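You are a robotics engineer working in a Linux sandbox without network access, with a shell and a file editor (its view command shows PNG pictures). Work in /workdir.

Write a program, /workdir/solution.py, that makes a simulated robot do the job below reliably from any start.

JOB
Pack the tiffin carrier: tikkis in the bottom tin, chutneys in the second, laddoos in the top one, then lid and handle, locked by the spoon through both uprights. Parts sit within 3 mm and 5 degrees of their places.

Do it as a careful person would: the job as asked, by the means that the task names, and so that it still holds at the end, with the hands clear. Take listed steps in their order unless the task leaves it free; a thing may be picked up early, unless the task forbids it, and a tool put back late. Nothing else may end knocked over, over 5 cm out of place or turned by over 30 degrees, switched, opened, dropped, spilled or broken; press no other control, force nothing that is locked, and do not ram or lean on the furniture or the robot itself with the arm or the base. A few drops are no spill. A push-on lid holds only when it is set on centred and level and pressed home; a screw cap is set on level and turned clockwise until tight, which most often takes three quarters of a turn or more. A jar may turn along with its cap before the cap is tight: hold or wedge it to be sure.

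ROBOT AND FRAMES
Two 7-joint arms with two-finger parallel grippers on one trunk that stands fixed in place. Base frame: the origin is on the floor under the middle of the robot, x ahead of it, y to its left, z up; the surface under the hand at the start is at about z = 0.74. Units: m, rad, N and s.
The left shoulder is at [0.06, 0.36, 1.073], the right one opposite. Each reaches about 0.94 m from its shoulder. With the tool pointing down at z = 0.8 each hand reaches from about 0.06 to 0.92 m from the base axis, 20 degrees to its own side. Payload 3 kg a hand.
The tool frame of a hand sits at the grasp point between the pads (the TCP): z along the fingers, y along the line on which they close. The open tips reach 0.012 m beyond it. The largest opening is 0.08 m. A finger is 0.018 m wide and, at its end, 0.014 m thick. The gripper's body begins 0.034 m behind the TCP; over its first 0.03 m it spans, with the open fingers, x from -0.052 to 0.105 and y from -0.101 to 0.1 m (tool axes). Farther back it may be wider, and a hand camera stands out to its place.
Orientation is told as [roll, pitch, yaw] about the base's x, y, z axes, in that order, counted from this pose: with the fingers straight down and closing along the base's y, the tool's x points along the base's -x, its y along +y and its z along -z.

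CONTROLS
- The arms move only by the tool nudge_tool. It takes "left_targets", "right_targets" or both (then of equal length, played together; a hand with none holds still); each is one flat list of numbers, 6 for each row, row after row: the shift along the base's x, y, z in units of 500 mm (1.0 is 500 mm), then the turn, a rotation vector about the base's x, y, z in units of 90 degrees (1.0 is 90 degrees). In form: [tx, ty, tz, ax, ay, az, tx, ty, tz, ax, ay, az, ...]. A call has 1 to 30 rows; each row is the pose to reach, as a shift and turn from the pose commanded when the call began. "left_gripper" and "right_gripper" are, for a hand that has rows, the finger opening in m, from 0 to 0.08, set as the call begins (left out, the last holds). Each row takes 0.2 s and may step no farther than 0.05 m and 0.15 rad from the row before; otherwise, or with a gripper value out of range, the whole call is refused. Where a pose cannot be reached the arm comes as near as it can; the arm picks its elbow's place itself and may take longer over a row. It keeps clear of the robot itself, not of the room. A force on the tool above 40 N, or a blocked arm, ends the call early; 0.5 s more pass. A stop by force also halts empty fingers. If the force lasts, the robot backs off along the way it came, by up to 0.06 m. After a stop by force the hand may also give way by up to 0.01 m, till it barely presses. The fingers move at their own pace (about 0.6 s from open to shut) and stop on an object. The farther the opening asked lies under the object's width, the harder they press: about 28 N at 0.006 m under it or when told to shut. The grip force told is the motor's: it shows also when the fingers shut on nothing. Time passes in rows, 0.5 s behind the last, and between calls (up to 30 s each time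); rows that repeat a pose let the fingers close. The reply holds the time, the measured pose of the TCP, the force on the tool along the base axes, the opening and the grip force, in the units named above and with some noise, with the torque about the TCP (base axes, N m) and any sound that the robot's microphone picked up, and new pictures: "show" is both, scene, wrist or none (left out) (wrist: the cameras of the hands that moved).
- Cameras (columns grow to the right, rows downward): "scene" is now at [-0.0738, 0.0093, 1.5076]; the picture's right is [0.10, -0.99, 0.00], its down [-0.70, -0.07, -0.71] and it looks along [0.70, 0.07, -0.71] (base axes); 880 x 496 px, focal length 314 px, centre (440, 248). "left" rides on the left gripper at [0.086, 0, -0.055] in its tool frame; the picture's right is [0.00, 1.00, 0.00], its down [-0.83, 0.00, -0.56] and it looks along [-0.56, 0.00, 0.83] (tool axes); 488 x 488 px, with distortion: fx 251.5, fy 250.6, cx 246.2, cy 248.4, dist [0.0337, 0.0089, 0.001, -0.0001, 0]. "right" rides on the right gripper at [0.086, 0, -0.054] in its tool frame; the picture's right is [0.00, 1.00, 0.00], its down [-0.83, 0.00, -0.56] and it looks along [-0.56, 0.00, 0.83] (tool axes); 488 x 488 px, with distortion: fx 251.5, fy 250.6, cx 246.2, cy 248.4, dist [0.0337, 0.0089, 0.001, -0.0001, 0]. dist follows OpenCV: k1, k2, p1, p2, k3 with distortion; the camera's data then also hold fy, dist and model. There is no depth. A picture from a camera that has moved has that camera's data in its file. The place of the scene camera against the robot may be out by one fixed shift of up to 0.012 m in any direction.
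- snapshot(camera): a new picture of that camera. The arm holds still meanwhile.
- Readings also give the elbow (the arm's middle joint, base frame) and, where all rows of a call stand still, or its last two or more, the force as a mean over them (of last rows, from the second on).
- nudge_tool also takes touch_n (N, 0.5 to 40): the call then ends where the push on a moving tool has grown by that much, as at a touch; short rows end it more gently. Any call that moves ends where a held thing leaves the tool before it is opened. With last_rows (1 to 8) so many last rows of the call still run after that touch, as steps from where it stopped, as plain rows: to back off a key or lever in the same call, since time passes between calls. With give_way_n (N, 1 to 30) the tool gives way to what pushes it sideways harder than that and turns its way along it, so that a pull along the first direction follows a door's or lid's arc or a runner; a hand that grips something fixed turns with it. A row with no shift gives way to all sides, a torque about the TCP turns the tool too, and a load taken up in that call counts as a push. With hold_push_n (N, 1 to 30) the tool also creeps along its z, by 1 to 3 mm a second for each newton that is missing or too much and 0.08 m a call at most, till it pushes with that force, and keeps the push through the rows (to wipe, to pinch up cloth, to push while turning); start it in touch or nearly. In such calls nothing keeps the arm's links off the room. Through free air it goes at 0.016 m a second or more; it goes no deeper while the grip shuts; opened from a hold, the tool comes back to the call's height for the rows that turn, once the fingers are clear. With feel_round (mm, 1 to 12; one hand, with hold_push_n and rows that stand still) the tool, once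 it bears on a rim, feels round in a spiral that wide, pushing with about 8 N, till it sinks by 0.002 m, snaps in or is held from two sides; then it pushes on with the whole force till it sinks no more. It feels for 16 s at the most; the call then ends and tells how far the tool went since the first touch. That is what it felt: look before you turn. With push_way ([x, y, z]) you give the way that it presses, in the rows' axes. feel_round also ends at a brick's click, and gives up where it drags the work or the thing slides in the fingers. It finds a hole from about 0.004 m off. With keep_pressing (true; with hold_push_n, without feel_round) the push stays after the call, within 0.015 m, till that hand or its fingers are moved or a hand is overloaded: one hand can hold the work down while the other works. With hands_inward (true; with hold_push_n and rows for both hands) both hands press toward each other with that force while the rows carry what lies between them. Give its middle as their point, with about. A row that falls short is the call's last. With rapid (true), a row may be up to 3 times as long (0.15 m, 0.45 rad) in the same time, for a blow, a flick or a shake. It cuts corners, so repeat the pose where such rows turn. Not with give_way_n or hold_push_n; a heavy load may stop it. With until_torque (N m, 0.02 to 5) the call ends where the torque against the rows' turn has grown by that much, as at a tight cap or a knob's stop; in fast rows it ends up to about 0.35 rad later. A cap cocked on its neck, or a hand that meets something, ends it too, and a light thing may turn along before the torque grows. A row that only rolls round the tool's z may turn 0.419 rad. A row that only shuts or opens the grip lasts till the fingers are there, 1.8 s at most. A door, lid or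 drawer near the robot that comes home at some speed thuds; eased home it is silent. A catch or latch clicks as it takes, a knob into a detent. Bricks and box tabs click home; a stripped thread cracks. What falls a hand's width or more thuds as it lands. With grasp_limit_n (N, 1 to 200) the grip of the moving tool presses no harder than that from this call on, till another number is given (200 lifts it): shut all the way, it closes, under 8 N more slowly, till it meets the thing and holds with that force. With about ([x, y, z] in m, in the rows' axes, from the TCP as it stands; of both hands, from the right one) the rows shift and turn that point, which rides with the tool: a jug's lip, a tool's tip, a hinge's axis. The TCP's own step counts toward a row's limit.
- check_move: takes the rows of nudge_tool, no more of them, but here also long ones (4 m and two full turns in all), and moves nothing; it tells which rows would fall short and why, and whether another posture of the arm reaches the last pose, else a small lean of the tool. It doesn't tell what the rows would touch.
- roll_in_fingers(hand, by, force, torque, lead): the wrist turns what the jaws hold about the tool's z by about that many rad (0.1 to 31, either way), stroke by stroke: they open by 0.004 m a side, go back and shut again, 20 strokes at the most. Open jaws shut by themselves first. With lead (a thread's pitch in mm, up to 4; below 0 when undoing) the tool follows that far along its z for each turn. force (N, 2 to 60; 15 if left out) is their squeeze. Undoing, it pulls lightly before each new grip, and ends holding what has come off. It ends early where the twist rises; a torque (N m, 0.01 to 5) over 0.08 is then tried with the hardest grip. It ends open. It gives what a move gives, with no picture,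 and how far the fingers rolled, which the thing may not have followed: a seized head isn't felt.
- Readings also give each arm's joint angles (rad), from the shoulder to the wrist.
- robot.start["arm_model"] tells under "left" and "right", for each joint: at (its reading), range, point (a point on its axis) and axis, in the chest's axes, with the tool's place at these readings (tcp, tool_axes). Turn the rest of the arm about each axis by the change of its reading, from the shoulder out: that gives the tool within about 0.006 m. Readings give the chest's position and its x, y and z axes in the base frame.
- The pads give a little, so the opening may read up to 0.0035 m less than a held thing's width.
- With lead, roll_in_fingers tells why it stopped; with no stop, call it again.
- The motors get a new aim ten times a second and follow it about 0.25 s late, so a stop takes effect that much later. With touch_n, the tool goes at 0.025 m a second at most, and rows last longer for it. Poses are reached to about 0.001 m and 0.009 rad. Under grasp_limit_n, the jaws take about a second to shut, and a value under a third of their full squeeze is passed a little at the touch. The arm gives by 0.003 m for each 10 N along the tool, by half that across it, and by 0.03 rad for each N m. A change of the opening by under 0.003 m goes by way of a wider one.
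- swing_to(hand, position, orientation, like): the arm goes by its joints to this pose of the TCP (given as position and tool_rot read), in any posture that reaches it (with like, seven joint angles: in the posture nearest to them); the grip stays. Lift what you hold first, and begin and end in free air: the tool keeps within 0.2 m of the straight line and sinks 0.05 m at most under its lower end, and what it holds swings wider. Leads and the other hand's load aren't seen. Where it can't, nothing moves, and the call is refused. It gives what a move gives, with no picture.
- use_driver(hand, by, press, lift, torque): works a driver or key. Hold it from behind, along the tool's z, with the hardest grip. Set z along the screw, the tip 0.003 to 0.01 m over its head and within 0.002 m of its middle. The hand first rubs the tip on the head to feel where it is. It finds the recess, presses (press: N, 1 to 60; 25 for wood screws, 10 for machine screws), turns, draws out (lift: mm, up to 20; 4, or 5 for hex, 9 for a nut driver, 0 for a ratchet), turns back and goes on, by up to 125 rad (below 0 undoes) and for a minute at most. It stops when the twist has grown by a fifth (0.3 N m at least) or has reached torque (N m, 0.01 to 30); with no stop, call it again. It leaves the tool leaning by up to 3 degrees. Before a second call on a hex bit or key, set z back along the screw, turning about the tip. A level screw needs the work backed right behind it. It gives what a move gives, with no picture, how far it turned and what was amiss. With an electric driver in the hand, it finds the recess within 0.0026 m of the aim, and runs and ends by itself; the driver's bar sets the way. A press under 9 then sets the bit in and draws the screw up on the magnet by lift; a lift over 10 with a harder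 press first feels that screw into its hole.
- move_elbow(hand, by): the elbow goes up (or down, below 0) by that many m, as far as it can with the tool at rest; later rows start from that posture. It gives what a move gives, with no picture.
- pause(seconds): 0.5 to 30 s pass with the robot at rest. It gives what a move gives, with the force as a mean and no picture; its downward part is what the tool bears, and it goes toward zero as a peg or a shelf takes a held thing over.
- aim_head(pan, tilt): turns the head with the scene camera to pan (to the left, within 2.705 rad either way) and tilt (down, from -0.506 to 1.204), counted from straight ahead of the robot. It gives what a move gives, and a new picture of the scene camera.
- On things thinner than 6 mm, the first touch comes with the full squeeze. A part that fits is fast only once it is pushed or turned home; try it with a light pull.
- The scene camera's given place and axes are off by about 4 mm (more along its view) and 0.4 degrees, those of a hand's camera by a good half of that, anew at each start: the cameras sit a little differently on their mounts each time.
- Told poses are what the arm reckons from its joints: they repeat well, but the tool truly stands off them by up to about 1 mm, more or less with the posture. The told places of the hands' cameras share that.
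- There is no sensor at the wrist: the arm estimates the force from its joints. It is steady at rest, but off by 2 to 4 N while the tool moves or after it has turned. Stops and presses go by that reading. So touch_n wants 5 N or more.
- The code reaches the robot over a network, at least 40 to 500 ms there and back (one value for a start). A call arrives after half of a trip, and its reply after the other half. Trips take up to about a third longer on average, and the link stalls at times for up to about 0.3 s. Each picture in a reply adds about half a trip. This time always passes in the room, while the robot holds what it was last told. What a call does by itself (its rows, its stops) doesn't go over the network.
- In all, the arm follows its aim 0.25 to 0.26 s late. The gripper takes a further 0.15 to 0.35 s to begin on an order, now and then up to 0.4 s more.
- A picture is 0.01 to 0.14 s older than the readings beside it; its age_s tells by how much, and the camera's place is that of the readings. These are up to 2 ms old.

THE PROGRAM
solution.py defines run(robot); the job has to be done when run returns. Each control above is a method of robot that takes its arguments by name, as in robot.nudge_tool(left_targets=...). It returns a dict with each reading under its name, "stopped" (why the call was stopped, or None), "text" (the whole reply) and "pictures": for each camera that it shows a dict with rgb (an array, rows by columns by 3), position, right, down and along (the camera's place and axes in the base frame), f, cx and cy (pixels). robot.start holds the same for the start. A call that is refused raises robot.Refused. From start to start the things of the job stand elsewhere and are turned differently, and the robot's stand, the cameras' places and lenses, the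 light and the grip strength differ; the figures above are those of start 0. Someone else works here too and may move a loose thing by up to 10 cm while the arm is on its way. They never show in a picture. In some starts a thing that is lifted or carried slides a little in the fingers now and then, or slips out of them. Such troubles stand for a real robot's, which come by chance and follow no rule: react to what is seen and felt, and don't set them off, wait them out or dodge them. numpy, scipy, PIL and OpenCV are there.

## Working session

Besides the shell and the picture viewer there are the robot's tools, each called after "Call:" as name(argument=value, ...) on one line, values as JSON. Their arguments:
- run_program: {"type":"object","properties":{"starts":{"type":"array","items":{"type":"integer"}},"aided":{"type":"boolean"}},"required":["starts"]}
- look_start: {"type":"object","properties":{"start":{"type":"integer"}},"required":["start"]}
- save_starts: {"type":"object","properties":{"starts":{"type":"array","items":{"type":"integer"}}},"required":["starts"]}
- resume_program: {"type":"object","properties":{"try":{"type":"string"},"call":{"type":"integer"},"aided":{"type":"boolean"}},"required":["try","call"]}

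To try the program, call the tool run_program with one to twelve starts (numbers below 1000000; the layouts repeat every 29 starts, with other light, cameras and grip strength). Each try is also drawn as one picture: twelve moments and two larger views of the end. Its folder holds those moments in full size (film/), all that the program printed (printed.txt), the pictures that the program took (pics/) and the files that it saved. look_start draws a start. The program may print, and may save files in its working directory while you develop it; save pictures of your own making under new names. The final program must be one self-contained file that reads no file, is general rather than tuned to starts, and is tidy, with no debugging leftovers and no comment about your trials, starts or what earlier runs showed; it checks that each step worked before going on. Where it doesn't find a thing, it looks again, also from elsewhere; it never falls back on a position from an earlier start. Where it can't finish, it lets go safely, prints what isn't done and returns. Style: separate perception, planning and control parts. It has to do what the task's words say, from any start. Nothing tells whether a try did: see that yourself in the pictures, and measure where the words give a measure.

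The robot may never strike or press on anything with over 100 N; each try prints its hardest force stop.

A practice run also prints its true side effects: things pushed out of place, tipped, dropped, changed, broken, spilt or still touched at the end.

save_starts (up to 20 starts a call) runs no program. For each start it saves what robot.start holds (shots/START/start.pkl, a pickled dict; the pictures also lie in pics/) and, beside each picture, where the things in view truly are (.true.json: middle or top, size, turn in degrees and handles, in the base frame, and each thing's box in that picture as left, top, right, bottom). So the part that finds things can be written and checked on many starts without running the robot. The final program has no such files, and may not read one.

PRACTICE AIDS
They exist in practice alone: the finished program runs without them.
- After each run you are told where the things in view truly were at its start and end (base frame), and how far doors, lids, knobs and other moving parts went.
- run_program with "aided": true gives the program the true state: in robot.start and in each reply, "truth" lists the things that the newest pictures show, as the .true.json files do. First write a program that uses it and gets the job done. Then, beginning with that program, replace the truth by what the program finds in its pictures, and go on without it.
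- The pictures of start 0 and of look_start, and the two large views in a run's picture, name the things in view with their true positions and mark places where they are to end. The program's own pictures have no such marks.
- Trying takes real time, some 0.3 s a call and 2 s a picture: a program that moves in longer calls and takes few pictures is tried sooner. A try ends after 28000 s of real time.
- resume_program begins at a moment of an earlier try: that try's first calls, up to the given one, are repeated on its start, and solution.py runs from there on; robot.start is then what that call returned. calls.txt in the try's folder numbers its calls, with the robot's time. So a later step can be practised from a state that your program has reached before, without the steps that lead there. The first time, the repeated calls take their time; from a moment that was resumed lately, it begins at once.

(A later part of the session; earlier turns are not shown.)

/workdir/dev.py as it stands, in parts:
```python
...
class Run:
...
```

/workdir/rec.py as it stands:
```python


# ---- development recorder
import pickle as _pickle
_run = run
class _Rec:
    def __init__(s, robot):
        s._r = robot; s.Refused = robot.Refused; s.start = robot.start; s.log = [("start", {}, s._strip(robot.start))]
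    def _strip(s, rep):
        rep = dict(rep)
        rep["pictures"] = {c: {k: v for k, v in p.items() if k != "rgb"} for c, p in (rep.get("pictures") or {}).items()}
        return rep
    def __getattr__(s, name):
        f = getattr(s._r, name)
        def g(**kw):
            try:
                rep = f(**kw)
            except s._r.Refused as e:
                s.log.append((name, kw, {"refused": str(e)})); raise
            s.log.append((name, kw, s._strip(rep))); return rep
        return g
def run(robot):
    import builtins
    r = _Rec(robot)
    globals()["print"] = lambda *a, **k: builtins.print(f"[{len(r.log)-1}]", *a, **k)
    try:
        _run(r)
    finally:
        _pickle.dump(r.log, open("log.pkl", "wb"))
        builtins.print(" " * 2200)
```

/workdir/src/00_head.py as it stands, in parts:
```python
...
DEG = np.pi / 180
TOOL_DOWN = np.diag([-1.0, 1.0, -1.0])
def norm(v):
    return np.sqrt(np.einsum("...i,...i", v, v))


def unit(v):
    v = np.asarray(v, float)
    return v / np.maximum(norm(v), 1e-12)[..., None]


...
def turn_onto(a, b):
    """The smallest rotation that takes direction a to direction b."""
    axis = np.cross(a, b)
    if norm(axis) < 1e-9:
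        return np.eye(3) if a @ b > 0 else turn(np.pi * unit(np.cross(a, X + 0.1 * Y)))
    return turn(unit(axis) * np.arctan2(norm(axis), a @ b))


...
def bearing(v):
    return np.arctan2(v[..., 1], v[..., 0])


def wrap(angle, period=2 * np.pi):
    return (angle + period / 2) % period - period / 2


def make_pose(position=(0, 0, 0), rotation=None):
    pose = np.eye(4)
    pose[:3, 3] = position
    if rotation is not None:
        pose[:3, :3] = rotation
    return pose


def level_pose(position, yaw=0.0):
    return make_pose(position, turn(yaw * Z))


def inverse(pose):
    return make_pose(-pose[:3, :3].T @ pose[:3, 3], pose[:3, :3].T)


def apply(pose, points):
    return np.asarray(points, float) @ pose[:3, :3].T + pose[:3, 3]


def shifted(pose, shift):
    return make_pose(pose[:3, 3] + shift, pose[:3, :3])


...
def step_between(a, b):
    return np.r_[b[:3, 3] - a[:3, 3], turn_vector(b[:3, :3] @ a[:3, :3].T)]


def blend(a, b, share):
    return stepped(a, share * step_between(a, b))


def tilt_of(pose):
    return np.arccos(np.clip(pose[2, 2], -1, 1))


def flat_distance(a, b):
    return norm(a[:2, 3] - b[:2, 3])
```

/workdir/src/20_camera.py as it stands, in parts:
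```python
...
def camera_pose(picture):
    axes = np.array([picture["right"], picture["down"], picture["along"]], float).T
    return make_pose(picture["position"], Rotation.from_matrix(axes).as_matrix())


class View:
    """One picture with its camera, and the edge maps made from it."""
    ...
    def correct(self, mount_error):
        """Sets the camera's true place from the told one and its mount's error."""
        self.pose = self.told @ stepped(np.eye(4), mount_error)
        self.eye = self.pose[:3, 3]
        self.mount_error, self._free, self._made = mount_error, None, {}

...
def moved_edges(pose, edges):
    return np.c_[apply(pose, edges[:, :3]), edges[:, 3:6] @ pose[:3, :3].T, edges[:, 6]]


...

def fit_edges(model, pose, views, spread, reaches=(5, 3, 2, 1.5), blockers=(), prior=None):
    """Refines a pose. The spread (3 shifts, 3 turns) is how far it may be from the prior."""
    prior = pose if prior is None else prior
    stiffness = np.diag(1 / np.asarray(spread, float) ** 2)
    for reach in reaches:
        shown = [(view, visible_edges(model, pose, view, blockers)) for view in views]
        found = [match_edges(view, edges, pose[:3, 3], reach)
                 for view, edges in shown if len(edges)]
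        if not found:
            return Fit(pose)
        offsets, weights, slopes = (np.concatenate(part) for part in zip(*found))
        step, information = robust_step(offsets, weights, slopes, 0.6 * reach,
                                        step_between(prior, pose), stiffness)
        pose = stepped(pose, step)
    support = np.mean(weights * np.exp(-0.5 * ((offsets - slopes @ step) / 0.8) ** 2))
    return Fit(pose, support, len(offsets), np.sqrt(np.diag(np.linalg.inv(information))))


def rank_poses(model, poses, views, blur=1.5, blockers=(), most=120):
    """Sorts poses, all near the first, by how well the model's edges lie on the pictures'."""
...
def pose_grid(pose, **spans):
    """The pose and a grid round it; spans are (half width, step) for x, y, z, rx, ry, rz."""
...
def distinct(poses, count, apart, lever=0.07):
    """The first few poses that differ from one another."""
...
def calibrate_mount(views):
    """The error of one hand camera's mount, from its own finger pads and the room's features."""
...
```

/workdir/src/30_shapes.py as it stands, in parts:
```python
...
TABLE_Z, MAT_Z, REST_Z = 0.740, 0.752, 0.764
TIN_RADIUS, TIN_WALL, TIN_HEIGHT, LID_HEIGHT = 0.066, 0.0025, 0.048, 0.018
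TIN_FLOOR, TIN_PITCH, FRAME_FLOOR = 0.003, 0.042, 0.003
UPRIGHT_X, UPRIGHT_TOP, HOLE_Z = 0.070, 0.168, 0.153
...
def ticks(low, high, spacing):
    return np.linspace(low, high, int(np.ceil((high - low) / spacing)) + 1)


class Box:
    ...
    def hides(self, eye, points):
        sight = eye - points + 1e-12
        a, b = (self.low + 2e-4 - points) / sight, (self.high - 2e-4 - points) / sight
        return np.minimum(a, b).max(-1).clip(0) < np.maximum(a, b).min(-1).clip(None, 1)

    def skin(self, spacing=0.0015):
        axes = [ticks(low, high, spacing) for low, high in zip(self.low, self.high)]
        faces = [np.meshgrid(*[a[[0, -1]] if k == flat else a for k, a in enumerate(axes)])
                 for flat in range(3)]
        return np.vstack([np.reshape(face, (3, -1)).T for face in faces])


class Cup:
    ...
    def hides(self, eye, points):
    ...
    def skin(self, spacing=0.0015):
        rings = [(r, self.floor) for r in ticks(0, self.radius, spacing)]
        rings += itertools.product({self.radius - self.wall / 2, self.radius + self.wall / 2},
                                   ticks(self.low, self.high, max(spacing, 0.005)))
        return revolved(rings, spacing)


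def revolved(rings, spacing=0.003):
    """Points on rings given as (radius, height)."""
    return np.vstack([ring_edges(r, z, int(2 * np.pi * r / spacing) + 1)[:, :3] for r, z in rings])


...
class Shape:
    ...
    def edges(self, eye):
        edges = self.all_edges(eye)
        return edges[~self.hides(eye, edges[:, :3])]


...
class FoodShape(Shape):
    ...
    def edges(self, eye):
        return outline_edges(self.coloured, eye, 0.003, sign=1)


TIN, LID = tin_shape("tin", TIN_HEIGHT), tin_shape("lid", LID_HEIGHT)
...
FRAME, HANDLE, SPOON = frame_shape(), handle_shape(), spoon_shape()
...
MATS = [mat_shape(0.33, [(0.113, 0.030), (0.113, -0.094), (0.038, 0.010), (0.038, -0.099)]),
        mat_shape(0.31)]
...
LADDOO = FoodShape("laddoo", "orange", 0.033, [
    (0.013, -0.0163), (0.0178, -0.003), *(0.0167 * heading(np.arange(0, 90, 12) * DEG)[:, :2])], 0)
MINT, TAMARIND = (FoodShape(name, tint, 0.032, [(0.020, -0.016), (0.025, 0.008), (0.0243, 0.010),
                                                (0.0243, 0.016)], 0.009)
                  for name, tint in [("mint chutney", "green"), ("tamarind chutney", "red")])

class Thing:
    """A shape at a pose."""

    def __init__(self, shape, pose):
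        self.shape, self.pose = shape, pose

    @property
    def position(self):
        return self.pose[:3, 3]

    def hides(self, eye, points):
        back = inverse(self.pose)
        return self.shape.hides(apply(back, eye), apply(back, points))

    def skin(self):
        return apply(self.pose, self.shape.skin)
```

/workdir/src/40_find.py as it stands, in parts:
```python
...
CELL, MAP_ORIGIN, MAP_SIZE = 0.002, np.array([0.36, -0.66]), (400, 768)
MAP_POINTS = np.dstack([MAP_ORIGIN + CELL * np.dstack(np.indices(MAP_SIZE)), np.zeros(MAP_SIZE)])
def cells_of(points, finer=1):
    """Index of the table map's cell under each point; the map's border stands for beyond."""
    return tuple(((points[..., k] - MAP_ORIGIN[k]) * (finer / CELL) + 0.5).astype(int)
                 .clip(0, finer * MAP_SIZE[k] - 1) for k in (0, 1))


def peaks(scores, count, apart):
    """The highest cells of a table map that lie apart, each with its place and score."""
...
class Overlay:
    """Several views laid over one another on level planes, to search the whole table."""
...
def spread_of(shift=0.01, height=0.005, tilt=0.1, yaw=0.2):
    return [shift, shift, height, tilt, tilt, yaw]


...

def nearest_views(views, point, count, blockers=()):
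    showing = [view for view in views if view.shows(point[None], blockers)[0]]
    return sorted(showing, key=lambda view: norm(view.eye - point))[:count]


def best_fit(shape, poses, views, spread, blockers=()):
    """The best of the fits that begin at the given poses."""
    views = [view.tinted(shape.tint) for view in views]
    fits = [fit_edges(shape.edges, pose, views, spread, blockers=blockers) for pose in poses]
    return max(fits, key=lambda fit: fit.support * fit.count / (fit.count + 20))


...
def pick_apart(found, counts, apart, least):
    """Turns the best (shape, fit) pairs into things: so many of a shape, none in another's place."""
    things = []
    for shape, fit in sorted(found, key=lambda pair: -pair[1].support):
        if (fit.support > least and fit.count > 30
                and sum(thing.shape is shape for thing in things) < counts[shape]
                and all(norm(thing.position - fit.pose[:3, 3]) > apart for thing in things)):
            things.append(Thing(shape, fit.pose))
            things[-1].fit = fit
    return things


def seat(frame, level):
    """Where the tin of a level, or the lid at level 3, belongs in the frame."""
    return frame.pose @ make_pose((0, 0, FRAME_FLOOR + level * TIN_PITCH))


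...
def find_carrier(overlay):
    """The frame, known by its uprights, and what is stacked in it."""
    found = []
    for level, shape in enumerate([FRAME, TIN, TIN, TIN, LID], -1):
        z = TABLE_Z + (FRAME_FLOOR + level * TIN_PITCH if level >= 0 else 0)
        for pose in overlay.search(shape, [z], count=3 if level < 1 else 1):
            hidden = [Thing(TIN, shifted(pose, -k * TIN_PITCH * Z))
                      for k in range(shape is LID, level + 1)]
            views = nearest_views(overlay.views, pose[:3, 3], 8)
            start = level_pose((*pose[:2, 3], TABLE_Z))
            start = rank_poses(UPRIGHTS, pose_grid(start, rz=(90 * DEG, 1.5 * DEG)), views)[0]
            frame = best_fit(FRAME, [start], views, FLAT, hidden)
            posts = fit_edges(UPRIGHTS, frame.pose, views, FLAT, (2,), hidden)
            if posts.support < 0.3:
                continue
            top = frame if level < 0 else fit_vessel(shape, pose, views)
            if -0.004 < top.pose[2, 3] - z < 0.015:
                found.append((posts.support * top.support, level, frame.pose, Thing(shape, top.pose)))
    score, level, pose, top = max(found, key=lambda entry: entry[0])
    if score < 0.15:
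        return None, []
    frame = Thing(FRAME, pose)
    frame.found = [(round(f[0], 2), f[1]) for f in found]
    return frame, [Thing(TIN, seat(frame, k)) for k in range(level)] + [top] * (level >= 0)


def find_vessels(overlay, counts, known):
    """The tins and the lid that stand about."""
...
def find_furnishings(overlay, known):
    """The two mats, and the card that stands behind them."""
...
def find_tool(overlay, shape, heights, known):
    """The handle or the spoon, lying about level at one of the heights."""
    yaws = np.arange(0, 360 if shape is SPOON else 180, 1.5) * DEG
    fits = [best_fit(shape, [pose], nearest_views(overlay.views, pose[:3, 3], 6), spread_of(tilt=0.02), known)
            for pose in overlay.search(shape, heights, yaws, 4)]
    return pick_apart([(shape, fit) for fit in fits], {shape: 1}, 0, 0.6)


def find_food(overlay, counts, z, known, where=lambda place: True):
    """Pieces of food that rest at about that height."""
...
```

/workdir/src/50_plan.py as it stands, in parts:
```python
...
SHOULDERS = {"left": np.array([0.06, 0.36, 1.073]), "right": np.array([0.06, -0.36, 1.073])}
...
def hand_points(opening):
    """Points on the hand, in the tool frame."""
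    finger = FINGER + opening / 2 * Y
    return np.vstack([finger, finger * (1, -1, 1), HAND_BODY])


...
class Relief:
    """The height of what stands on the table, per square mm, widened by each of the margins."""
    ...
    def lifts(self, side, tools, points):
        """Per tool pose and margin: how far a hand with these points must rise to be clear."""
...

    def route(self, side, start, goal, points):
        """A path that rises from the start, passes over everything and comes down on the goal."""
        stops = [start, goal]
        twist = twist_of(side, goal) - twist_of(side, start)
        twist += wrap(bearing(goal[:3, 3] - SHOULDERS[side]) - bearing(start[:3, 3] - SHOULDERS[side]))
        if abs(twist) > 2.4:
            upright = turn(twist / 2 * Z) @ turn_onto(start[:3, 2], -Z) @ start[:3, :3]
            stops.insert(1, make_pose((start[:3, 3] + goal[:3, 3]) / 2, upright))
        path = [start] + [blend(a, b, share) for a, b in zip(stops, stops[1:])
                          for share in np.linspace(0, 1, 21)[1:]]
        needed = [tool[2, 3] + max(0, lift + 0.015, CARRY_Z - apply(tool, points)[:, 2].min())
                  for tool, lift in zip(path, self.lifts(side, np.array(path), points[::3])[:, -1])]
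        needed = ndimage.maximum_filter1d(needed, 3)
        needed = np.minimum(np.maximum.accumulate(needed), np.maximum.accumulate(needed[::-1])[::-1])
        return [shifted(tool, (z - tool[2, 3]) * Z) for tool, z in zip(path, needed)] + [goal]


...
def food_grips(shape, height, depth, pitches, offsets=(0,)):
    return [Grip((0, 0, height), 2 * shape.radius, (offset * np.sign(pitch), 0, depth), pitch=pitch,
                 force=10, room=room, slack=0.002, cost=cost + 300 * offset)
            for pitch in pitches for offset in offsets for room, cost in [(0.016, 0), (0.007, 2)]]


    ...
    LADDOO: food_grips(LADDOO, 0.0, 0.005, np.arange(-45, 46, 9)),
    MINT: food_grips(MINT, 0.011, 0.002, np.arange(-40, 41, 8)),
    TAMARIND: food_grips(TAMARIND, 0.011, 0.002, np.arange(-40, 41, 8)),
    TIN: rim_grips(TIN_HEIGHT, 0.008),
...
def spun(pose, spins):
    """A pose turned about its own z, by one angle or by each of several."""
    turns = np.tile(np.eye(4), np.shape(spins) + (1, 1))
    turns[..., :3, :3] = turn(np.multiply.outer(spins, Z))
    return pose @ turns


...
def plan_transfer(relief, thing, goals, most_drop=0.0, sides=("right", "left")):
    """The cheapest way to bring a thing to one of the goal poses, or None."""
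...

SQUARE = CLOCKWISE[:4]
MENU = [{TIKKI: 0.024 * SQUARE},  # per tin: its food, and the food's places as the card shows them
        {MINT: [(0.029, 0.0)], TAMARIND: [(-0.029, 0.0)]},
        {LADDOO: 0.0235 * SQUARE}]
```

```bash
cd /workdir && cat > src/60_control.py <<'EOF'

# ============================================================================
# Control
# ============================================================================

class Trouble(Exception):
    """A step did not go as planned; the job looks again and tries anew."""


def timed_legs(path, stride):
    """Cuts a path at its corners into legs of rows that speed up and slow down gently."""
    points = path[:1]
    for pose in path[1:]:
        if np.abs(step_between(points[-1], pose)).max() > 5e-5:
            points.append(pose)
    if len(points) == 1:
        return [points]
    steps = np.array([step_between(a, b) for a, b in zip(points, points[1:])])
    steps /= np.repeat([stride, 0.135], 3)
    marks = np.r_[0, np.cumsum(np.maximum(norm(steps[:, :3]), norm(steps[:, 3:])))]
    corners = marks[np.r_[True, (unit(steps[1:]) * unit(steps[:-1])).sum(1) < 0.4, True]]
    cuts = np.unique(np.concatenate([ticks(a, b, 19) for a, b in zip(corners, corners[1:])]))
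    legs = []
    for begin, length in zip(cuts, np.diff(cuts)):
        rows = np.arange(np.ceil(length + min(2, 2 * length)))
        speeds = np.minimum(3, np.minimum(rows + 1, len(rows) - rows))
        places = np.interp(begin + length * np.cumsum(speeds) / speeds.sum(), marks,
                           np.arange(len(points)))
        legs.append([blend(points[k], points[k + 1], place - k) for k, place in
                     zip(np.minimum(places.astype(int), len(points) - 2), places)])
    return legs


class Rig:
    """The robot, its latest readings and its two arms."""

    def __init__(self, robot):
        self.robot, self.readings = robot, dict(robot.start)
        self.arms = {side: Arm(self, side) for side in ("left", "right")}
        self.left, self.right = self.arms.values()

    def call(self, control, **arguments):
        try:
            reply = getattr(self.robot, control)(**arguments)
        except self.robot.Refused as refusal:
            raise Trouble(f"{control} was refused: {refusal}") from refusal
        self.readings.update(reply)
        return reply

    def other(self, arm):
        return self.right if arm is self.left else self.left

    def nudge(self, rows, **options):
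        """Plays rows of poses on one arm or both. Gives why that stopped early, or None."""
        count = max(map(len, rows.values()))
        for arm, poses in rows.items():
            steps = [step_between(arm.pose, pose) for pose in (poses + poses[-1:] * count)[:count]]
            options[arm.side + "_targets"] = (steps / np.repeat([0.5, np.pi / 2], 3)).ravel().tolist()
        return self.call("nudge_tool", **options)["stopped"]

    def go_both(self, goals):
        """Moves both arms straight through free air."""
        legs = {arm: timed_legs([arm.pose, goal], 0.045) for arm, goal in goals.items()}
        for k in range(max(map(len, legs.values()))):
            stopped = self.nudge({arm: own[k] + own[k][-1:] for arm, own in legs.items() if k < len(own)})
            if stopped:
                raise Trouble(f"the arms were stopped: {stopped}")


class Arm:
    """One arm with its gripper and camera."""

    def __init__(self, rig, side):
        self.rig, self.side = rig, side
        self.mount = inverse(self.pose) @ camera_pose(rig.readings["pictures"][side])
        self.mount_error = np.zeros(6)

    def reading(self, name):
        return np.array(self.rig.readings[f"{self.side}_{name}"], float)

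    @property
    def pose(self):
        attitude = Rotation.from_euler("xyz", self.reading("tool_rot")).as_matrix()
        return make_pose(self.reading("position"), attitude @ TOOL_DOWN)

    @property
    def opening(self):
        return float(self.reading("width"))

    def look(self):
        picture = self.rig.call("snapshot", camera=self.side)["pictures"][self.side]
        view = View(picture, camera_pose(picture) @ inverse(self.mount), self.opening)
        view.correct(self.mount_error)
        return view

    def play(self, path, stride, dwell=0, **options):
        """Follows a path in as few calls as it can. Gives why that stopped early, or None."""
        calls = []
        for leg in timed_legs([self.pose, *path], stride):
            if calls and len(calls[-1]) + len(leg) <= 22:
                calls[-1] += leg
            else:
                calls.append(leg)
        calls[-1] += calls[-1][-1:] * dwell
        for rows in calls:
            if stopped := self.rig.nudge({self: rows}, **options):
                return stopped
        return None

    def miss(self, goal):
        """How far the tool is from a pose; a turn counts by what it moves 0.1 m away."""
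        step = step_between(self.pose, goal)
        return max(norm(step[:3]), 0.1 * norm(step[3:]))

    def go(self, *path, stride=0.04, opening=None):
        """Follows a path through free air, setting the fingers on the way."""
        options = {} if opening is None else {self.side + "_gripper": opening}
        if stopped := self.play(path, stride, dwell=1, **options):
            raise Trouble(f"the {self.side} arm was stopped: {stopped}")
        if self.miss(path[-1]) > 0.005:
            raise Trouble(f"the {self.side} arm fell {self.miss(path[-1]):.3f} m short")

    def settle(self, goal, within=0.0004):
        for _ in range(2):
            if self.miss(goal) > within:
                self.go(goal, stride=0.02)

    def feel(self, *path, touch=9):
        """Follows a path slowly until a touch. Gives how far from its end the tool stopped."""
        short = np.inf
        for _ in range(4):
            stopped = self.play(path, 0.04, touch_n=touch)
            before, short = short, norm(path[-1][:3, 3] - self.pose[:3, 3])
            if stopped: print("feel", round(short * 1e3, 1), stopped, self.reading("force"))  # DBG
            if stopped and "touch" not in stopped:
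                raise Trouble(f"the {self.side} arm was stopped: {stopped}")
            if not stopped or short < 0.0015 or before - short < 0.004:
                break
            path = [pose for pose in path if norm(pose[:3, 3] - path[-1][:3, 3]) < short]
            if norm(self.reading("force")) > 0.7 * touch:
                break
        return short

    def fingers(self, opening, force=200):
        self.rig.nudge({self: [self.pose]}, grasp_limit_n=force, **{self.side + "_gripper": opening})
        for _ in range(4):
            before = self.opening
            if abs(before - opening) < 0.001 or opening == 0 and self.reading("finger_force") > 5:
                break
            self.rig.call("pause", seconds=0.5)

EOF
python3 - <<'EOF'
p='/workdir/src/20_camera.py'; s=open(p).read()
s=s.replace('''    """Refines a pose. The spread (3 shifts, 3 turns) is how far it may be from the prior."""
    prior = pose if prior is None else prior
    stiffness = np.diag(1 / np.asarray(spread, float) ** 2)
''','''    """Refines a pose. The spread is how far it may shift along, and turn about, its own axes."""
    prior, axes = pose, np.kron(np.eye(2), pose[:3, :3])
    stiffness = axes / np.square(spread) @ axes.T
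''').replace("blockers=(), prior=None):","blockers=()):")
open(p,'w').write(s)
p='/workdir/src/40_find.py'; s=open(p).read()
s=s.replace('''    score, level, pose, top = max(found, key=lambda entry: entry[0])
    if score < 0.15:
        return None, []
''','''    if not found:
        return None, []
    _, level, pose, top = max(found, key=lambda entry: entry[0])
''').replace("for f in found]\n","for f in found]  # DBG\n").replace("things[-1].fit = fit\n","things[-1].fit = fit  # DBG\n")
s+='''
def follow(thing, views, blockers, spread, reach=0.009):
    """Finds a thing again near where it was. Tells whether it is there."""
    tinted = [view.tinted(thing.shape.tint) for view in views]
    grid = pose_grid(thing.pose, x=(reach, 0.0015), y=(reach, 0.0015))
    start = rank_poses(thing.shape.edges, grid, tinted, blockers=blockers)[0]
    fit = best_fit(thing.shape, [thing.pose, start], views, spread, blockers)
    print("follow", thing.shape.name, (step_between(thing.pose, fit.pose) * 1e3).round(1), round(fit.support, 2), fit.count)  # DBG
    if fit.support < 0.4 or fit.count < 12:
        return False
    thing.pose = fit.pose
    return True


def fit_in_hand(shape, in_hand, view, spread, **spans):
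    """Where a held thing is in the tool frame, or None if the hand's camera doesn't show it."""
    back, views = inverse(in_hand), [view.tinted(shape.tint)]

    def model(eye):
        return moved_edges(in_hand, shape.edges(apply(back, eye)))

    starts = distinct(rank_poses(model, pose_grid(view.tool, **spans), views, 2.0), 3, 0.003)
    fit = max((fit_edges(model, start, views, spread) for start in [view.tool, *starts]),
              key=lambda fit: fit.support)
    print("in hand", shape.name, (step_between(np.eye(4), inverse(view.tool) @ fit.pose) * 1e3).round(1), round(fit.support, 2), fit.count)  # DBG
    return inverse(view.tool) @ fit.pose @ in_hand if fit.support > 0.25 else None


def levelled(pose, z=None):
    position = pose[:3, 3] if z is None else (*pose[:2, 3], z)
    return make_pose(position, turn_onto(pose[:3, 2], Z) @ pose[:3, :3])


class Scene:
    """Everything on the table: the carrier as far as it is built, and what lies about."""

    def __init__(self, views, furnishings=()):
        overlay = Overlay(views)
        self.furnishings, self.loose, self.packed = list(furnishings), [], []
        self.frame, self.stack = find_carrier(overlay)
        if self.frame is None:
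            return
        begun = len(self.stack)
        self.loose += find_vessels(overlay, {TIN: max(0, 3 - begun), LID: begun < 4}, self.things)
        self.furnishings = self.furnishings or find_furnishings(overlay, self.things)
        if self.stack and not self.is_seated(self.stack[-1], begun - 1):
            self.loose.insert(0, self.stack.pop())
        blockers = self.blockers()
        wanted = {shape: len(places) for menu in MENU[max(0, begun - 1):]
                  for shape, places in menu.items()}
        if 0 < begun == len(self.stack) < 4:
            self.count_packed(overlay)
        self.loose += find_food(overlay, wanted, TABLE_Z + 0.007, blockers, lambda place: (
            not self.stack or norm(place[:2] - self.frame.position[:2]) > TIN_RADIUS))
        for shape in (HANDLE, SPOON):
            self.loose += find_tool(overlay, shape, [REST_Z], blockers)
        for thing in self.loose:
            self.rest(thing)

    @property
    def things(self):
        return [self.frame, *self.stack, *self.packed, *self.loose, *self.furnishings]

    def besides(self, *left_out):
        return [thing for thing in self.things if thing not in left_out]

    def blockers(self, thing=None):
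        """What may hide a thing from a camera."""
        return [other for other in self.besides(thing) if other.shape not in MATS and (
            thing is None or flat_distance(thing.pose, other.pose) < 0.17)]

    def floor_z(self, points):
        """The height of the table or the mat under points."""
        points = np.asarray(points) * (1, 1, 0) + (TABLE_Z + 0.001) * Z
        covered = [mat.hides(100 * Z, points) for mat in self.furnishings if mat.shape in MATS]
        return np.where(np.any(covered, 0), MAT_Z, TABLE_Z)

    def rest(self, thing):
        """Levels a thing's pose where the thing must be lying flat on what is under it."""
        shape = thing.shape
        if isinstance(shape, FoodShape):
            floors = self.floor_z(thing.position + revolved([(0, 0), (shape.radius - 0.003, 0)]))
            z = floors[0] + shape.height / 2
            if (floors[0] == floors.max() and abs(thing.position[2] - z) < 0.005
                    and tilt_of(thing.pose) < (40 if shape is LADDOO else 18) * DEG):
                thing.pose = levelled(thing.pose, z)
        elif tilt_of(thing.pose) < 3 * DEG:
            z = min((TABLE_Z, MAT_Z, REST_Z), key=lambda z: abs(z - thing.position[2]))
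            thing.pose = levelled(thing.pose, z if abs(z - thing.position[2]) < 0.003 else None)

    def is_seated(self, vessel, level):
        step = step_between(seat(self.frame, level), vessel.pose)
        print("seated?", level, (step[:3] * 1e3).round(1), round(tilt_of(vessel.pose) / DEG, 1))  # DBG
        return norm(step[:2]) < 0.004 and step[2] < 0.0025 and tilt_of(vessel.pose) < 1.6 * DEG

    def count_packed(self, overlay):
        """Finds the food in the top tin."""
        tin, self.packed = self.stack[-1], []
        wanted = {shape: len(places) for shape, places in MENU[len(self.stack) - 1].items()}
        self.packed = find_food(overlay, wanted, tin.position[2] + TIN_FLOOR, [self.frame, tin],
                                lambda place: norm(place[:2] - tin.position[:2]) < TIN_RADIUS)

'''
open(p,'w').write(s)
p='/workdir/src/50_plan.py'; s=open(p).read()
a=s.index("SQUARE = "); menu=s[a:].rstrip()+"\n"; s=s[:a]
s=s.replace("    def route(",'''    def gate(self, side, tool, points):
        """The roomiest pose a little above a tight one, to come and go by."""
        offsets = revolved([(0, 0.055), (0.004, 0.055), (0.008, 0.055)], 0.005)
        gates = np.array([shifted(tool, offset) for offset in offsets])
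        return gates[(self.lifts(side, gates, points) <= 0).sum(1).argmax()]

    def route(''').replace("food_grips(MINT, 0.011, 0.002","food_grips(MINT, 0.012, 0.006").replace("food_grips(TAMARIND, 0.011, 0.002","food_grips(TAMARIND, 0.012, 0.006")
s+='''def free_distance(things):
    """Per cell of the table map: how far the nearest of the things is."""
    free = np.ones(MAP_SIZE, np.uint8)
    for thing in things:
        free[cells_of(thing.skin())] = 0
    return cv2.distanceTransform(free, cv2.DIST_L2, 5) * CELL


def working_area(scene, inset):
    """Mask of the table map's cells on the mats or between them, that far in from their ends."""
    corners = np.vstack([mat.skin()[::500] for mat in scene.furnishings if mat.shape in MATS])
    area = np.zeros(MAP_SIZE, np.uint8)
    cv2.fillConvexPoly(area, cv2.convexHull(np.int32(cells_of(corners)).T[:, ::-1].copy()), 1)
    return cv2.distanceTransform(area, cv2.DIST_L2, 5) * CELL > inset


def frame_stand(scene):
    """Where the empty frame should stand for both arms to work at it, or None if it does."""
    frame = scene.frame
    beside_mats, beside_things = (free_distance(things) - 0.072
                                  for things in (scene.furnishings, scene.loose))
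    far = np.max([norm(MAP_POINTS[..., :2] - shoulder[:2]) for shoulder in SHOULDERS.values()], 0)
    costs = (far.clip(0.68) + 3 * (0.015 - beside_mats).clip(0) + (0.04 - beside_things).clip(0)
             + 0.1 * norm(MAP_POINTS[..., :2] - frame.position[:2]))
    askew = wrap(bearing(frame.pose[:3, 0]) - 90 * DEG, np.pi)
    allowed = (beside_mats > 0.006) & (beside_things > 0.012) & working_area(scene, 0.05)
    _, place, merit = next(peaks(np.where(allowed, -costs, -9), 1, 0.01))
    if merit == -9 or abs(askew) < 15 * DEG and costs[cells_of(frame.position)] + merit < 0.03:
        return None
    return level_pose((*place, TABLE_Z), 90 * DEG)


def parking_places(scene, thing):
    """Free, flat places near a thing, where it can be stood upright and gripped anew."""
    others = [other for other in scene.besides(thing) if other.shape not in MATS]
    floors = scene.floor_z(MAP_POINTS)
    flat = ndimage.maximum_filter(floors, 35) == ndimage.minimum_filter(floors, 35)
    far = np.max([norm(MAP_POINTS[..., :2] - shoulder[:2]) for shoulder in SHOULDERS.values()], 0)
    merits = 3 * free_distance(others).clip(0, 0.06) + free_distance([scene.frame]).clip(0, 0.1) - far
    allowed = flat & working_area(scene, 0.005) & (free_distance(others) > thing.shape.radius + 0.01)
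    return [level_pose((*place, floors[cell] + thing.shape.height / 2))
            for cell, place, merit in peaks(np.where(allowed, merits, -9), 2, 0.04) if merit > -9]


def food_places(scene, shape):
    """The places of a kind of food in the top tin."""
    level = len(scene.stack) - 1
    floor = seat(scene.frame, level)
    floor[:2, 3] = scene.stack[-1].position[:2]
    return [floor @ make_pose((*place, TIN_FLOOR + shape.height / 2)) for place in MENU[level][shape]]

'''
open(p,'w').write(s)
p='/workdir/src/30_shapes.py'; s=open(p).read()
s=s.replace("\n\nclass Thing","\n"+menu+"\n\nclass Thing"); open(p,'w').write(s)
p='/workdir/src/40_find.py'; s=open(p).read()
s=s.replace("start = level_pose((*pose[:2, 3], TABLE_Z))","start = level_pose((*pose[:2, 3], TABLE_Z), 90 * DEG)"); open(p,'w').write(s)
EOF
cat > src/70_job.py <<'EOF'

# ============================================================================
# The job
# ============================================================================

SURVEY = [(0.56, 0.17, -0.32, 1.10), (0.56, 0.40, -0.10, 1.10), (0.56, 0.60, 0.12, 1.10),
          (0.68, 0.50, 0.0, 1.02), (0.68, 0.25, -0.22, 1.02)]  # x, left y, right y, z
RESTS = {"left": make_pose((0.50, 0.60, 1.08), TOOL_DOWN),
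         "right": make_pose((0.50, -0.52, 1.08), TOOL_DOWN)}
WIDE_OPEN = 0.08
LYING = spread_of(0.01, 0.0002, 0.01, 1e-3)


class Hold:
    """A thing in a hand."""

    def __init__(self, arm, thing, plan, in_hand):
        self.arm, self.thing, self.plan, self.in_hand = arm, thing, plan, in_hand

    def points(self):
        return np.vstack([hand_points(self.plan.grip.width),
                          apply(self.in_hand, self.thing.shape.skin[::7])])

    def tool_for(self, pose):
        return pose @ inverse(self.in_hand)

    def check(self, view=None):
        """Makes sure that the thing is still held, and measures how it lies in the fingers."""
        shape, width = self.thing.shape, self.plan.grip.width
        print("width", self.arm.opening, self.arm.reading("finger_force"), self.arm.reading("force"))  # DBG
        if not 0.75 * width - 0.0008 < self.arm.opening < width + 0.006:
            raise Trouble(f"the {shape.name} is not in the fingers")
        view = view or self.arm.look()
        if isinstance(shape, FoodShape):
            in_hand = fit_in_hand(shape, self.in_hand, view, [2e-4, 2e-4, 5e-4, 1e-3, 1e-3, 1e-3],
                                  x=(0.008, 0.002), z=(0.008, 0.002))
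        else:
            in_hand = fit_in_hand(shape, self.in_hand, view, [2e-3, 1e-4, 2e-3, 0.01, 0.05, 0.002],
                                  z=(0.006, 0.002), rx=(3 * DEG, 1.5 * DEG), ry=(9 * DEG, 1.5 * DEG))
        if in_hand is None:
            raise Trouble(f"the {shape.name} does not lie in the fingers as it should")
        self.in_hand, self.thing.pose = in_hand, view.tool @ in_hand


class Job:
    """Packs the carrier step by step, from whatever state it finds it in."""

    def __init__(self, robot):
        self.rig = Rig(robot)
        self.scene, self.hold, self.calibrated = None, None, False
        self.filled = 0

    # ---- looking

    def survey(self):
        """Looks over the whole table with both hands' cameras and finds everything anew."""
        views = {arm: [] for arm in self.rig.arms.values()}
        for x, *ys, z in SURVEY:
            self.rig.go_both({arm: make_pose((x, y, z), TOOL_DOWN) for arm, y in zip(views, ys)})
            for arm in views:
                views[arm].append(arm.look())
        if not self.calibrated:
            for arm in views:
                arm.mount_error = calibrate_mount(views[arm])
            self.calibrated = True
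            __import__("pickle").dump({a.side: a.mount_error for a in views}, open("mount.pkl", "wb"))  # DBG
        scene = Scene(sum(views.values(), []), self.scene.furnishings if self.scene else ())
        if scene.frame is None:
            raise Trouble("the frame is not to be seen")
        self.scene, self.filled = scene, max(self.filled, len(scene.stack) - 1)
        print("scene", [(t.shape.name, t.position.round(3).tolist(), round(tilt_of(t.pose) / DEG)) for t in scene.things])  # DBG

    def refind(self, thing, views, spread, also_hidden_by=()):
        blockers = [*self.scene.blockers(thing), *also_hidden_by]
        if not follow(thing, views, blockers, spread):
            raise Trouble(f"the {thing.shape.name} is not where it was")

    def refind_carrier(self, views):
        """Measures the frame and its top tin again; what they hold goes along."""
        scene = self.scene
        held = [self.hold.thing] if self.hold else []
        before = scene.frame.pose
        self.refind(scene.frame, views, spread_of(0.01, 0.0002, 1e-4, 0.05), held)
        for thing in scene.stack + scene.packed:
            thing.pose = scene.frame.pose @ inverse(before) @ thing.pose
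        if scene.stack:
            self.refind(scene.stack[-1], views, spread_of(0.01, 0.0005, 0.003), held)

    # ---- moving

    def travel(self, arm, goal, opening=None, stay_above=False):
        """Brings a hand, with what it holds, over everything to a pose or to above it."""
        hold = self.hold if self.hold and self.hold.arm is arm else None
        relief = Relief(self.scene.besides(hold and hold.thing))
        points = hold.points() if hold else hand_points(max(arm.opening, opening or 0))
        path = relief.route(arm.side, arm.pose, goal, points)
        arm.go(*path[:-1] if stay_above else path, opening=opening)

    def call_on(self, side):
        """Gives one arm the table; the other goes to its side."""
        arm = self.rig.arms[side]
        other = self.rig.other(arm)
        if other.miss(RESTS[other.side]) > 0.02:
            self.travel(other, RESTS[other.side], WIDE_OPEN)
        return arm

    def take(self, thing, plan):
        """Picks a thing up, after a last look at it."""
        arm, grip = self.call_on(plan.side), plan.grip
        print("take", thing.shape.name, plan.side, "cost", round(plan.cost, 1), "lean", round(tilt_of(grip.tool @ make_pose((0, 0, 0), TOOL_DOWN)) / DEG), "raised", plan.raised, "drop", plan.drop)  # DBG
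        thing.pose = spun(thing.pose, plan.spin)
        self.travel(arm, shifted(thing.pose @ grip.tool, 0.075 * Z), max(0.05, grip.opening))
        food = isinstance(thing.shape, FoodShape)
        self.refind(thing, [arm.look()], LYING if food else spread_of(0.01, 0.0005, 0.01, 0.05))
        tool = shifted(thing.pose @ grip.tool, plan.raised * Z)
        arm.go(shifted(tool, 0.032 * Z), opening=grip.opening)
        if arm.feel(tool) > 0.003:
            raise Trouble(f"the fingers met something on their way to the {thing.shape.name}")
        arm.settle(tool, 0.0007)
        self.hold = Hold(arm, thing, plan, inverse(tool) @ thing.pose)
        arm.fingers(0, grip.force)
        arm.go(shifted(tool, 0.03 * Z), stride=0.02)
        self.hold.check()
        return self.hold

    def let_go(self, *way_out):
        """Opens the fingers just enough and draws the hand back."""
        hold, self.hold = self.hold, None
        hold.thing.pose = hold.arm.pose @ hold.in_hand
        hold.arm.fingers(max(hold.plan.grip.release, 0.011))
        hold.arm.go(*way_out, stride=0.025)

    # ---- the steps

    def stand_frame(self):
        """Moves the empty frame to where both arms reach it, with its uprights left and right."""
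        scene = self.scene
        goal = frame_stand(scene)
        if goal is None:
            return
        plan = plan_transfer(Relief(scene.besides(scene.frame)), scene.frame, [goal])
        if plan is None:
            raise Trouble("no hand can move the frame")
        hold = self.take(scene.frame, plan)
        goal = spun(goal, plan.goal_spin)
        self.travel(hold.arm, hold.tool_for(shifted(goal, 0.025 * Z)))
        hold.check()
        hold.arm.feel(hold.tool_for(shifted(goal, 0.015 * Z)), hold.tool_for(shifted(goal, -0.001 * Z)))
        self.let_go(shifted(hold.arm.pose, 0.075 * Z))
        scene.frame.pose = level_pose((*scene.frame.position[:2], TABLE_Z), 90 * DEG)
        hold.arm.fingers(WIDE_OPEN)
        self.refind_carrier([hold.arm.look()])

    def stack_vessel(self, shape):
        """Lowers a tin, or the lid, between the uprights onto the stack."""
        scene, level = self.scene, len(self.scene.stack)
        plans = [(plan_transfer(Relief(scene.besides(thing)), thing, [seat(scene.frame, level)],
                                sides=("left", "right")), thing)
                 for thing in scene.loose if thing.shape is shape]
        if not any(plan for plan, _ in plans):
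            raise Trouble(f"there is no {shape.name} in reach")
        plan, vessel = min((pair for pair in plans if pair[0]), key=lambda pair: pair[0].cost)
        hold = self.take(vessel, plan)
        arm = hold.arm

        def over_seat(height):
            goal = spun(seat(scene.frame, level), plan.goal_spin)
            goal[:2, 3] = [scene.frame, *scene.stack][-1].position[:2]
            return hold.tool_for(shifted(goal, height * Z))

        clear = UPRIGHT_TOP - level * TIN_PITCH + 0.015
        aside = over_seat(clear) @ make_pose(hold.in_hand[:3, 3] * (0, 1.7, 0))
        self.travel(arm, aside)
        view = arm.look()
        hold.check(view)
        self.refind_carrier([view])
        arm.go(over_seat(clear))
        arm.settle(over_seat(clear))
        if arm.feel(over_seat(0.011)) > 0.002:
            raise Trouble(f"the {shape.name} caught on the uprights")
        hold.check()
        arm.settle(over_seat(0.009))
        short = arm.feel(over_seat(-0.001))
        print("short", short, arm.reading("force"), (step_between(over_seat(0), arm.pose) * 1e3).round(1))  # DBG
        self.let_go(shifted(arm.pose, 0.10 * Z))
        arm.fingers(WIDE_OPEN)
        view = arm.look()
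        self.refind(vessel, [view], spread_of())
        self.refind(scene.frame, [view], spread_of(0.01, 0.0002, 1e-4, 0.05))
        if not scene.is_seated(vessel, level):
            raise Trouble(f"the {shape.name} is not seated")
        scene.loose.remove(vessel)
        scene.stack.append(vessel)
        scene.packed = []

    def park(self, food):
        """Stands a piece of food upright in a free place, for a better grip."""
        scene = self.scene
        goals = parking_places(scene, food)
        plan = goals and plan_transfer(Relief(scene.besides(food)), food, goals, 0.004)
        if not plan:
            raise Trouble(f"no hand can get at the {food.shape.name}")
        hold = self.take(food, plan)
        goal = shifted(spun(goals[plan.goal], plan.goal_spin), (plan.drop + 0.001) * Z)
        self.travel(hold.arm, hold.tool_for(shifted(goal, 0.02 * Z)))
        hold.check()
        hold.arm.feel(hold.tool_for(goal))
        self.let_go(shifted(hold.arm.pose, 0.075 * Z))
        food.pose = goals[plan.goal]
        self.refind(food, [hold.arm.look()], LYING, 0.02)

    def pack(self, food):
        """Puts a piece of food in a free one of its places in the top tin."""
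        scene = self.scene
        free = [k for k, place in enumerate(food_places(scene, food.shape))
                if all(flat_distance(place, other.pose) > 0.025 for other in scene.packed)]
        for parked in (False, True):
            relief = Relief(scene.besides(food))
            plan = plan_transfer(relief, food, [food_places(scene, food.shape)[k] for k in free], 0.02)
            if parked or plan and plan.cost < 16:
                break
            self.park(food)
        if plan is None:
            raise Trouble(f"no hand can put the {food.shape.name} in its place")
        hold = self.take(food, plan)
        arm = hold.arm

        def place():
            return spun(food_places(scene, food.shape)[free[plan.goal]], plan.goal_spin)

        def way_in():
            tool = hold.tool_for(place())
            tool[2, 3] = max(tool[2, 3], (place() @ plan.grip.tool)[2, 3] + plan.raised + plan.drop)
            gate = Relief(scene.besides(food)).gate(arm.side, tool, hand_points(plan.grip.release))
            return gate, shifted(tool, 0.03 * Z), shifted(tool, 0.0005 * Z)

        self.travel(arm, shifted(way_in()[0], 0.04 * Z), stay_above=True)
        above = arm.pose
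        view = arm.look()
        hold.check(view)
        self.refind_carrier([view])
        gate, over, tool = way_in()
        arm.go(gate, stride=0.025)
        if arm.feel(over, tool) > 0.008:
            raise Trouble(f"the {food.shape.name} met something on its way into the tin")
        print("at", arm.reading("force"), (step_between(tool, arm.pose) * 1e3).round(1))  # DBG
        self.let_go(over, gate, make_pose((*gate[:2, 3], above[2, 3]), gate[:3, :3]))
        scene.loose.remove(food)
        scene.packed.append(food)
        food.pose = place()
        view = arm.look()
        self.refind_carrier([view])
        self.refind(food, [view], LYING)

    def fill_tin(self):
        scene = self.scene
        for shape, places in MENU[self.filled].items():
            for _ in range(len(places) - sum(food.shape is shape for food in scene.packed)):
                waiting = [food for food in scene.loose if food.shape is shape]
                if not waiting:
                    raise Trouble(f"a {shape.name} is not to be seen")
                self.pack(min(waiting, key=lambda food: food.position[1]))
        self.filled += 1

    def carry_on(self):
        self.survey()
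        if not self.scene.stack:
            self.stand_frame()
        while len(self.scene.stack) < 4:
            if self.filled < len(self.scene.stack):
                self.fill_tin()
            self.stack_vessel(TIN if self.filled < 3 else LID)


def run(robot):
    np.set_printoptions(suppress=True, linewidth=200)  # DBG
    job = Job(robot)
    try:
        job.carry_on()
    except Trouble as trouble:
        print(f"Trouble: {trouble}")
EOF
./build.sh rec.py; cat > t12.py <<'EOF'
from dev import *
import sys
for s in map(int,sys.argv[1:]):
    R=Run(f'6/{s}'); S=Scene(R.views()[2:]); pickle.dump([(t.shape.name,t.shape is MATS[1],t.pose) for t in S.things],open(R.dir+'/scene.pkl','wb'))
    g=frame_stand(S); print(s,len(S.things),S.frame.position,None if g is None else g[:2,3],[round(tilt_of(t.pose)/DEG) for t in S.loose])
    if g is not None:
        p=plan_transfer(Relief(S.besides(S.frame)),S.frame,[g]); print('  frame',p and (p.side,round(p.cost,1))); S.frame.pose=g
    print('  ',[(t.shape.name,p and (p.side,round(float(p.cost),1))) for t in S.loose if t.shape in(TIN,LID) for p in [plan_transfer(Relief(S.besides(t)),t,[seat(S.frame,0 if t.shape is TIN else 3)],sides=('left','right'))]])
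    t=[t for t in S.loose if t.shape is TAMARIND][0]; G=parking_places(S,t); p=plan_transfer(Relief(S.besides(t)),t,G,.004); print('   park',[g[:3,3] for g in G],p and (p.side,round(p.cost,1)))
EOF
python3 t12.py 0 2 5 10 11 > o1.txt 2>&1 & python3 t12.py 13 17 18 21 25 > o2.txt 2>&1; wait; cat o1.txt o2.txt
```

```text
0 20 [0.8426 0.0145 0.74  ] [0.662 0.048] [0, 0, 0, 0, 0, 0, 0, 0, 0, 0, 0, 0, 0, 0, 0, 0]
  frame ('right', np.float64(1.6))
   [('tin', ('left', 0.1)), ('tin', ('left', 0.0)), ('tin', ('left', 0.0)), ('lid', ('left', 0.0))]
   park [array([ 0.554, -0.1  ,  0.756]), array([0.556, 0.026, 0.756])] ('right', np.float64(0.7))
2 20 [0.8011 0.1161 0.74  ] [0.652 0.146] [9, 0, 0, 0, 0, 0, 14, 0, 0, 0, 0, 0, 0, 20, 0, 0]
  frame ('left', np.float64(0.8))
   [('tin', ('left', 0.0)), ('tin', ('left', 0.1)), ('tin', ('left', 0.1)), ('lid', ('left', 0.7))]
   park [array([ 0.646, -0.05 ,  0.768]), array([0.606, 0.042, 0.756])] ('right', np.float64(8.9))
5 20 [0.792  0.0509 0.74  ] [0.596 0.082] [0, 0, 0, 0, 0, 0, 0, 0, 0, 0, 0, 0, 0, 0, 0, 0]
  frame ('right', np.float64(0.9))
   [('tin', ('left', 0.0)), ('tin', ('left', 0.1)), ('tin', ('left', 0.0)), ('lid', ('left', 0.0))]
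   park [array([ 0.692, -0.016,  0.756]), array([ 0.732, -0.014,  0.756])] ('right', np.float64(1.7))
10 20 [0.7339 0.2104 0.74  ] None [0, 0, 0, 0, 0, 0, 0, 0, 24, 0, 0, 0, 22, 0, 0, 0]
   [('tin', ('left', 0.1)), ('tin', ('left', 0.1)), ('tin', ('left', 0.1)), ('lid', ('left', 0.0))]
   park [array([0.594, 0.06 , 0.768]), array([0.634, 0.052, 0.768])] None
11 20 [0.8247 0.0803 0.74  ] [0.592 0.1  ] [0, 0, 0, 0, 0, 0, 0, 0, 0, 0, 0, 0, 0, 69, 0, 0]
  frame ('left', np.float64(0.8))
   [('tin', ('left', 0.0)), ('tin', ('left', 0.1)), ('tin', ('left', 0.0)), ('lid', ('left', 0.1))]
   park [array([ 0.55 , -0.004,  0.756]), array([ 0.664, -0.094,  0.768])] ('right', np.float64(1.1))
13 20 [0.7554 0.0149 0.74  ] [0.666 0.   ] [0, 0, 0, 10, 0, 0, 0, 0, 0, 19, 0, 0, 0, 0, 0, 0]
  frame ('right', np.float64(0.4))
   [('tin', ('left', 0.0)), ('tin', ('left', 0.0)), ('tin', ('left', 0.0)), ('lid', ('left', 1.4))]
   park [array([0.558, 0.072, 0.756]), array([0.558, 0.03 , 0.756])] ('right', np.float64(0.4))
17 20 [0.6059 0.2233 0.74  ] [0.594 0.214] [0, 0, 0, 0, 0, 0, 0, 0, 0, 0, 0, 0, 22, 0, 0, 0]
  frame ('right', np.float64(0.8))
   [('tin', ('left', 0.1)), ('tin', ('left', 0.1)), ('tin', ('left', 0.1)), ('lid', ('left', 0.1))]
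   park [array([ 0.6  , -0.04 ,  0.768]), array([0.666, 0.006, 0.768])] ('left', np.float64(3.6))
18 20 [0.8166 0.1179 0.74  ] [0.752 0.092] [0, 0, 9, 0, 21, 0, 66, 0, 0, 26, 21, 4, 0, 0, 0, 0]
  frame ('left', np.float64(0.9))
   [('tin', ('left', 0.2)), ('tin', ('left', 0.1)), ('lid', ('left', 0.0)), ('tin', ('left', 0.2))]
   park [array([0.556, 0.092, 0.756]), array([0.556, 0.134, 0.756])] ('right', np.float64(3.5))
21 20 [0.8321 0.1738 0.74  ] [0.712 0.138] [0, 0, 0, 0, 0, 0, 0, 0, 19, 0, 0, 0, 20, 0, 0, 0]
  frame ('left', np.float64(0.8))
   [('tin', ('left', 0.0)), ('tin', ('left', 0.1)), ('tin', ('left', 0.0)), ('lid', ('left', 0.9))]
   park [array([0.588, 0.   , 0.768]), array([ 0.602, -0.038,  0.768])] None
25 20 [0.615  0.1303 0.74  ] [0.588 0.138] [0, 0, 0, 0, 0, 0, 0, 0, 0, 0, 0, 0, 24, 68, 0, 0]
  frame ('right', np.float64(0.2))
   [('tin', ('left', 0.0)), ('tin', ('left', 0.1)), ('tin', ('left', 0.0)), ('lid', ('left', 0.0))]
   park [array([ 0.628, -0.052,  0.768]), array([ 0.668, -0.046,  0.768])] ('right', np.float64(3.3))
```

Call:
run_program(starts=[5], aided=true)

```text
start 5: the program ran to its end; ended at 96 s after 41 calls; force stops 0; side effects: none; picture: runs/007_start5/film.png
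truly, at the start (base frame, m): tiffin frame middle [0.791, 0.052, 0.824], turned -82.0 degrees; tiffin tin middle [0.638, 0.246, 0.776], turned -86.0 degrees; tiffin tin middle [0.641, 0.479, 0.776], turned 13.0 degrees; tiffin tin middle [0.802, 0.259, 0.776], turned -86.0 degrees; shallow tiffin lid middle [0.824, 0.429, 0.761], turned -152.0 degrees; fried tikki middle [0.609, -0.022, 0.748], turned -66.0 degrees; laddoo middle [0.652, -0.095, 0.768], turned -178.0 degrees; fried tikki middle [0.596, -0.173, 0.76], turned -45.0 degrees; laddoo middle [0.669, -0.179, 0.768], turned -95.0 degrees; fried tikki middle [0.59, -0.248, 0.76], turned 5.0 degrees; laddoo middle [0.662, -0.254, 0.768], turned -95.0 degrees; fried tikki middle [0.583, -0.324, 0.76], turned 55.0 degrees; laddoo middle [0.656, -0.33, 0.768], turned -95.0 degrees; mint chutney middle [0.755, -0.096, 0.768], turned -95.0 degrees; tamarind chutney middle [0.859, -0.114, 0.768], turned -128.0 degrees; carrying handle middle [0.743, -0.268, 0.787], turned -95.0 degrees
truly, at the end (base frame, m): tiffin frame middle [0.595, 0.083, 0.824], turned -90.0 degrees; tiffin tin middle [0.638, 0.246, 0.776], turned -86.0 degrees; tiffin tin middle [0.655, 0.359, 0.801], turned -8.0 degrees; tiffin tin middle [0.802, 0.259, 0.776], turned -86.0 degrees; shallow tiffin lid middle [0.824, 0.429, 0.761], turned -152.0 degrees; fried tikki middle [0.609, -0.022, 0.748], turned -66.0 degrees; laddoo middle [0.652, -0.095, 0.768], turned -178.0 degrees; fried tikki middle [0.596, -0.173, 0.76], turned -45.0 degrees; laddoo middle [0.669, -0.179, 0.768], turned -95.0 degrees; fried tikki middle [0.59, -0.248, 0.76], turned 5.0 degrees; laddoo middle [0.662, -0.254, 0.768], turned -95.0 degrees; fried tikki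 middle [0.583, -0.324, 0.76], turned 55.0 degrees; laddoo middle [0.656, -0.33, 0.768], turned -95.0 degrees; mint chutney middle [0.755, -0.096, 0.768], turned -95.0 degrees; tamarind chutney middle [0.859, -0.114, 0.768], turned -128.0 degrees; carrying handle middle [0.743, -0.268, 0.787], turned -95.0 degrees
op 0.0
[33] follow tin [0.3 0.1 0.1 2.1 5.8 0.1] 0.69 270
[39] width 0.0021 37.1 [ 0.   1.3 -1.5]
[40] in hand tin [ 0.9 -0.  -1.7 16.9  9.6  0.1] 0.65 97
[41] Trouble: the left arm was stopped: stopped in row 14 (left hand): the held thing left the tool; the commanded pose is now the measured one
```

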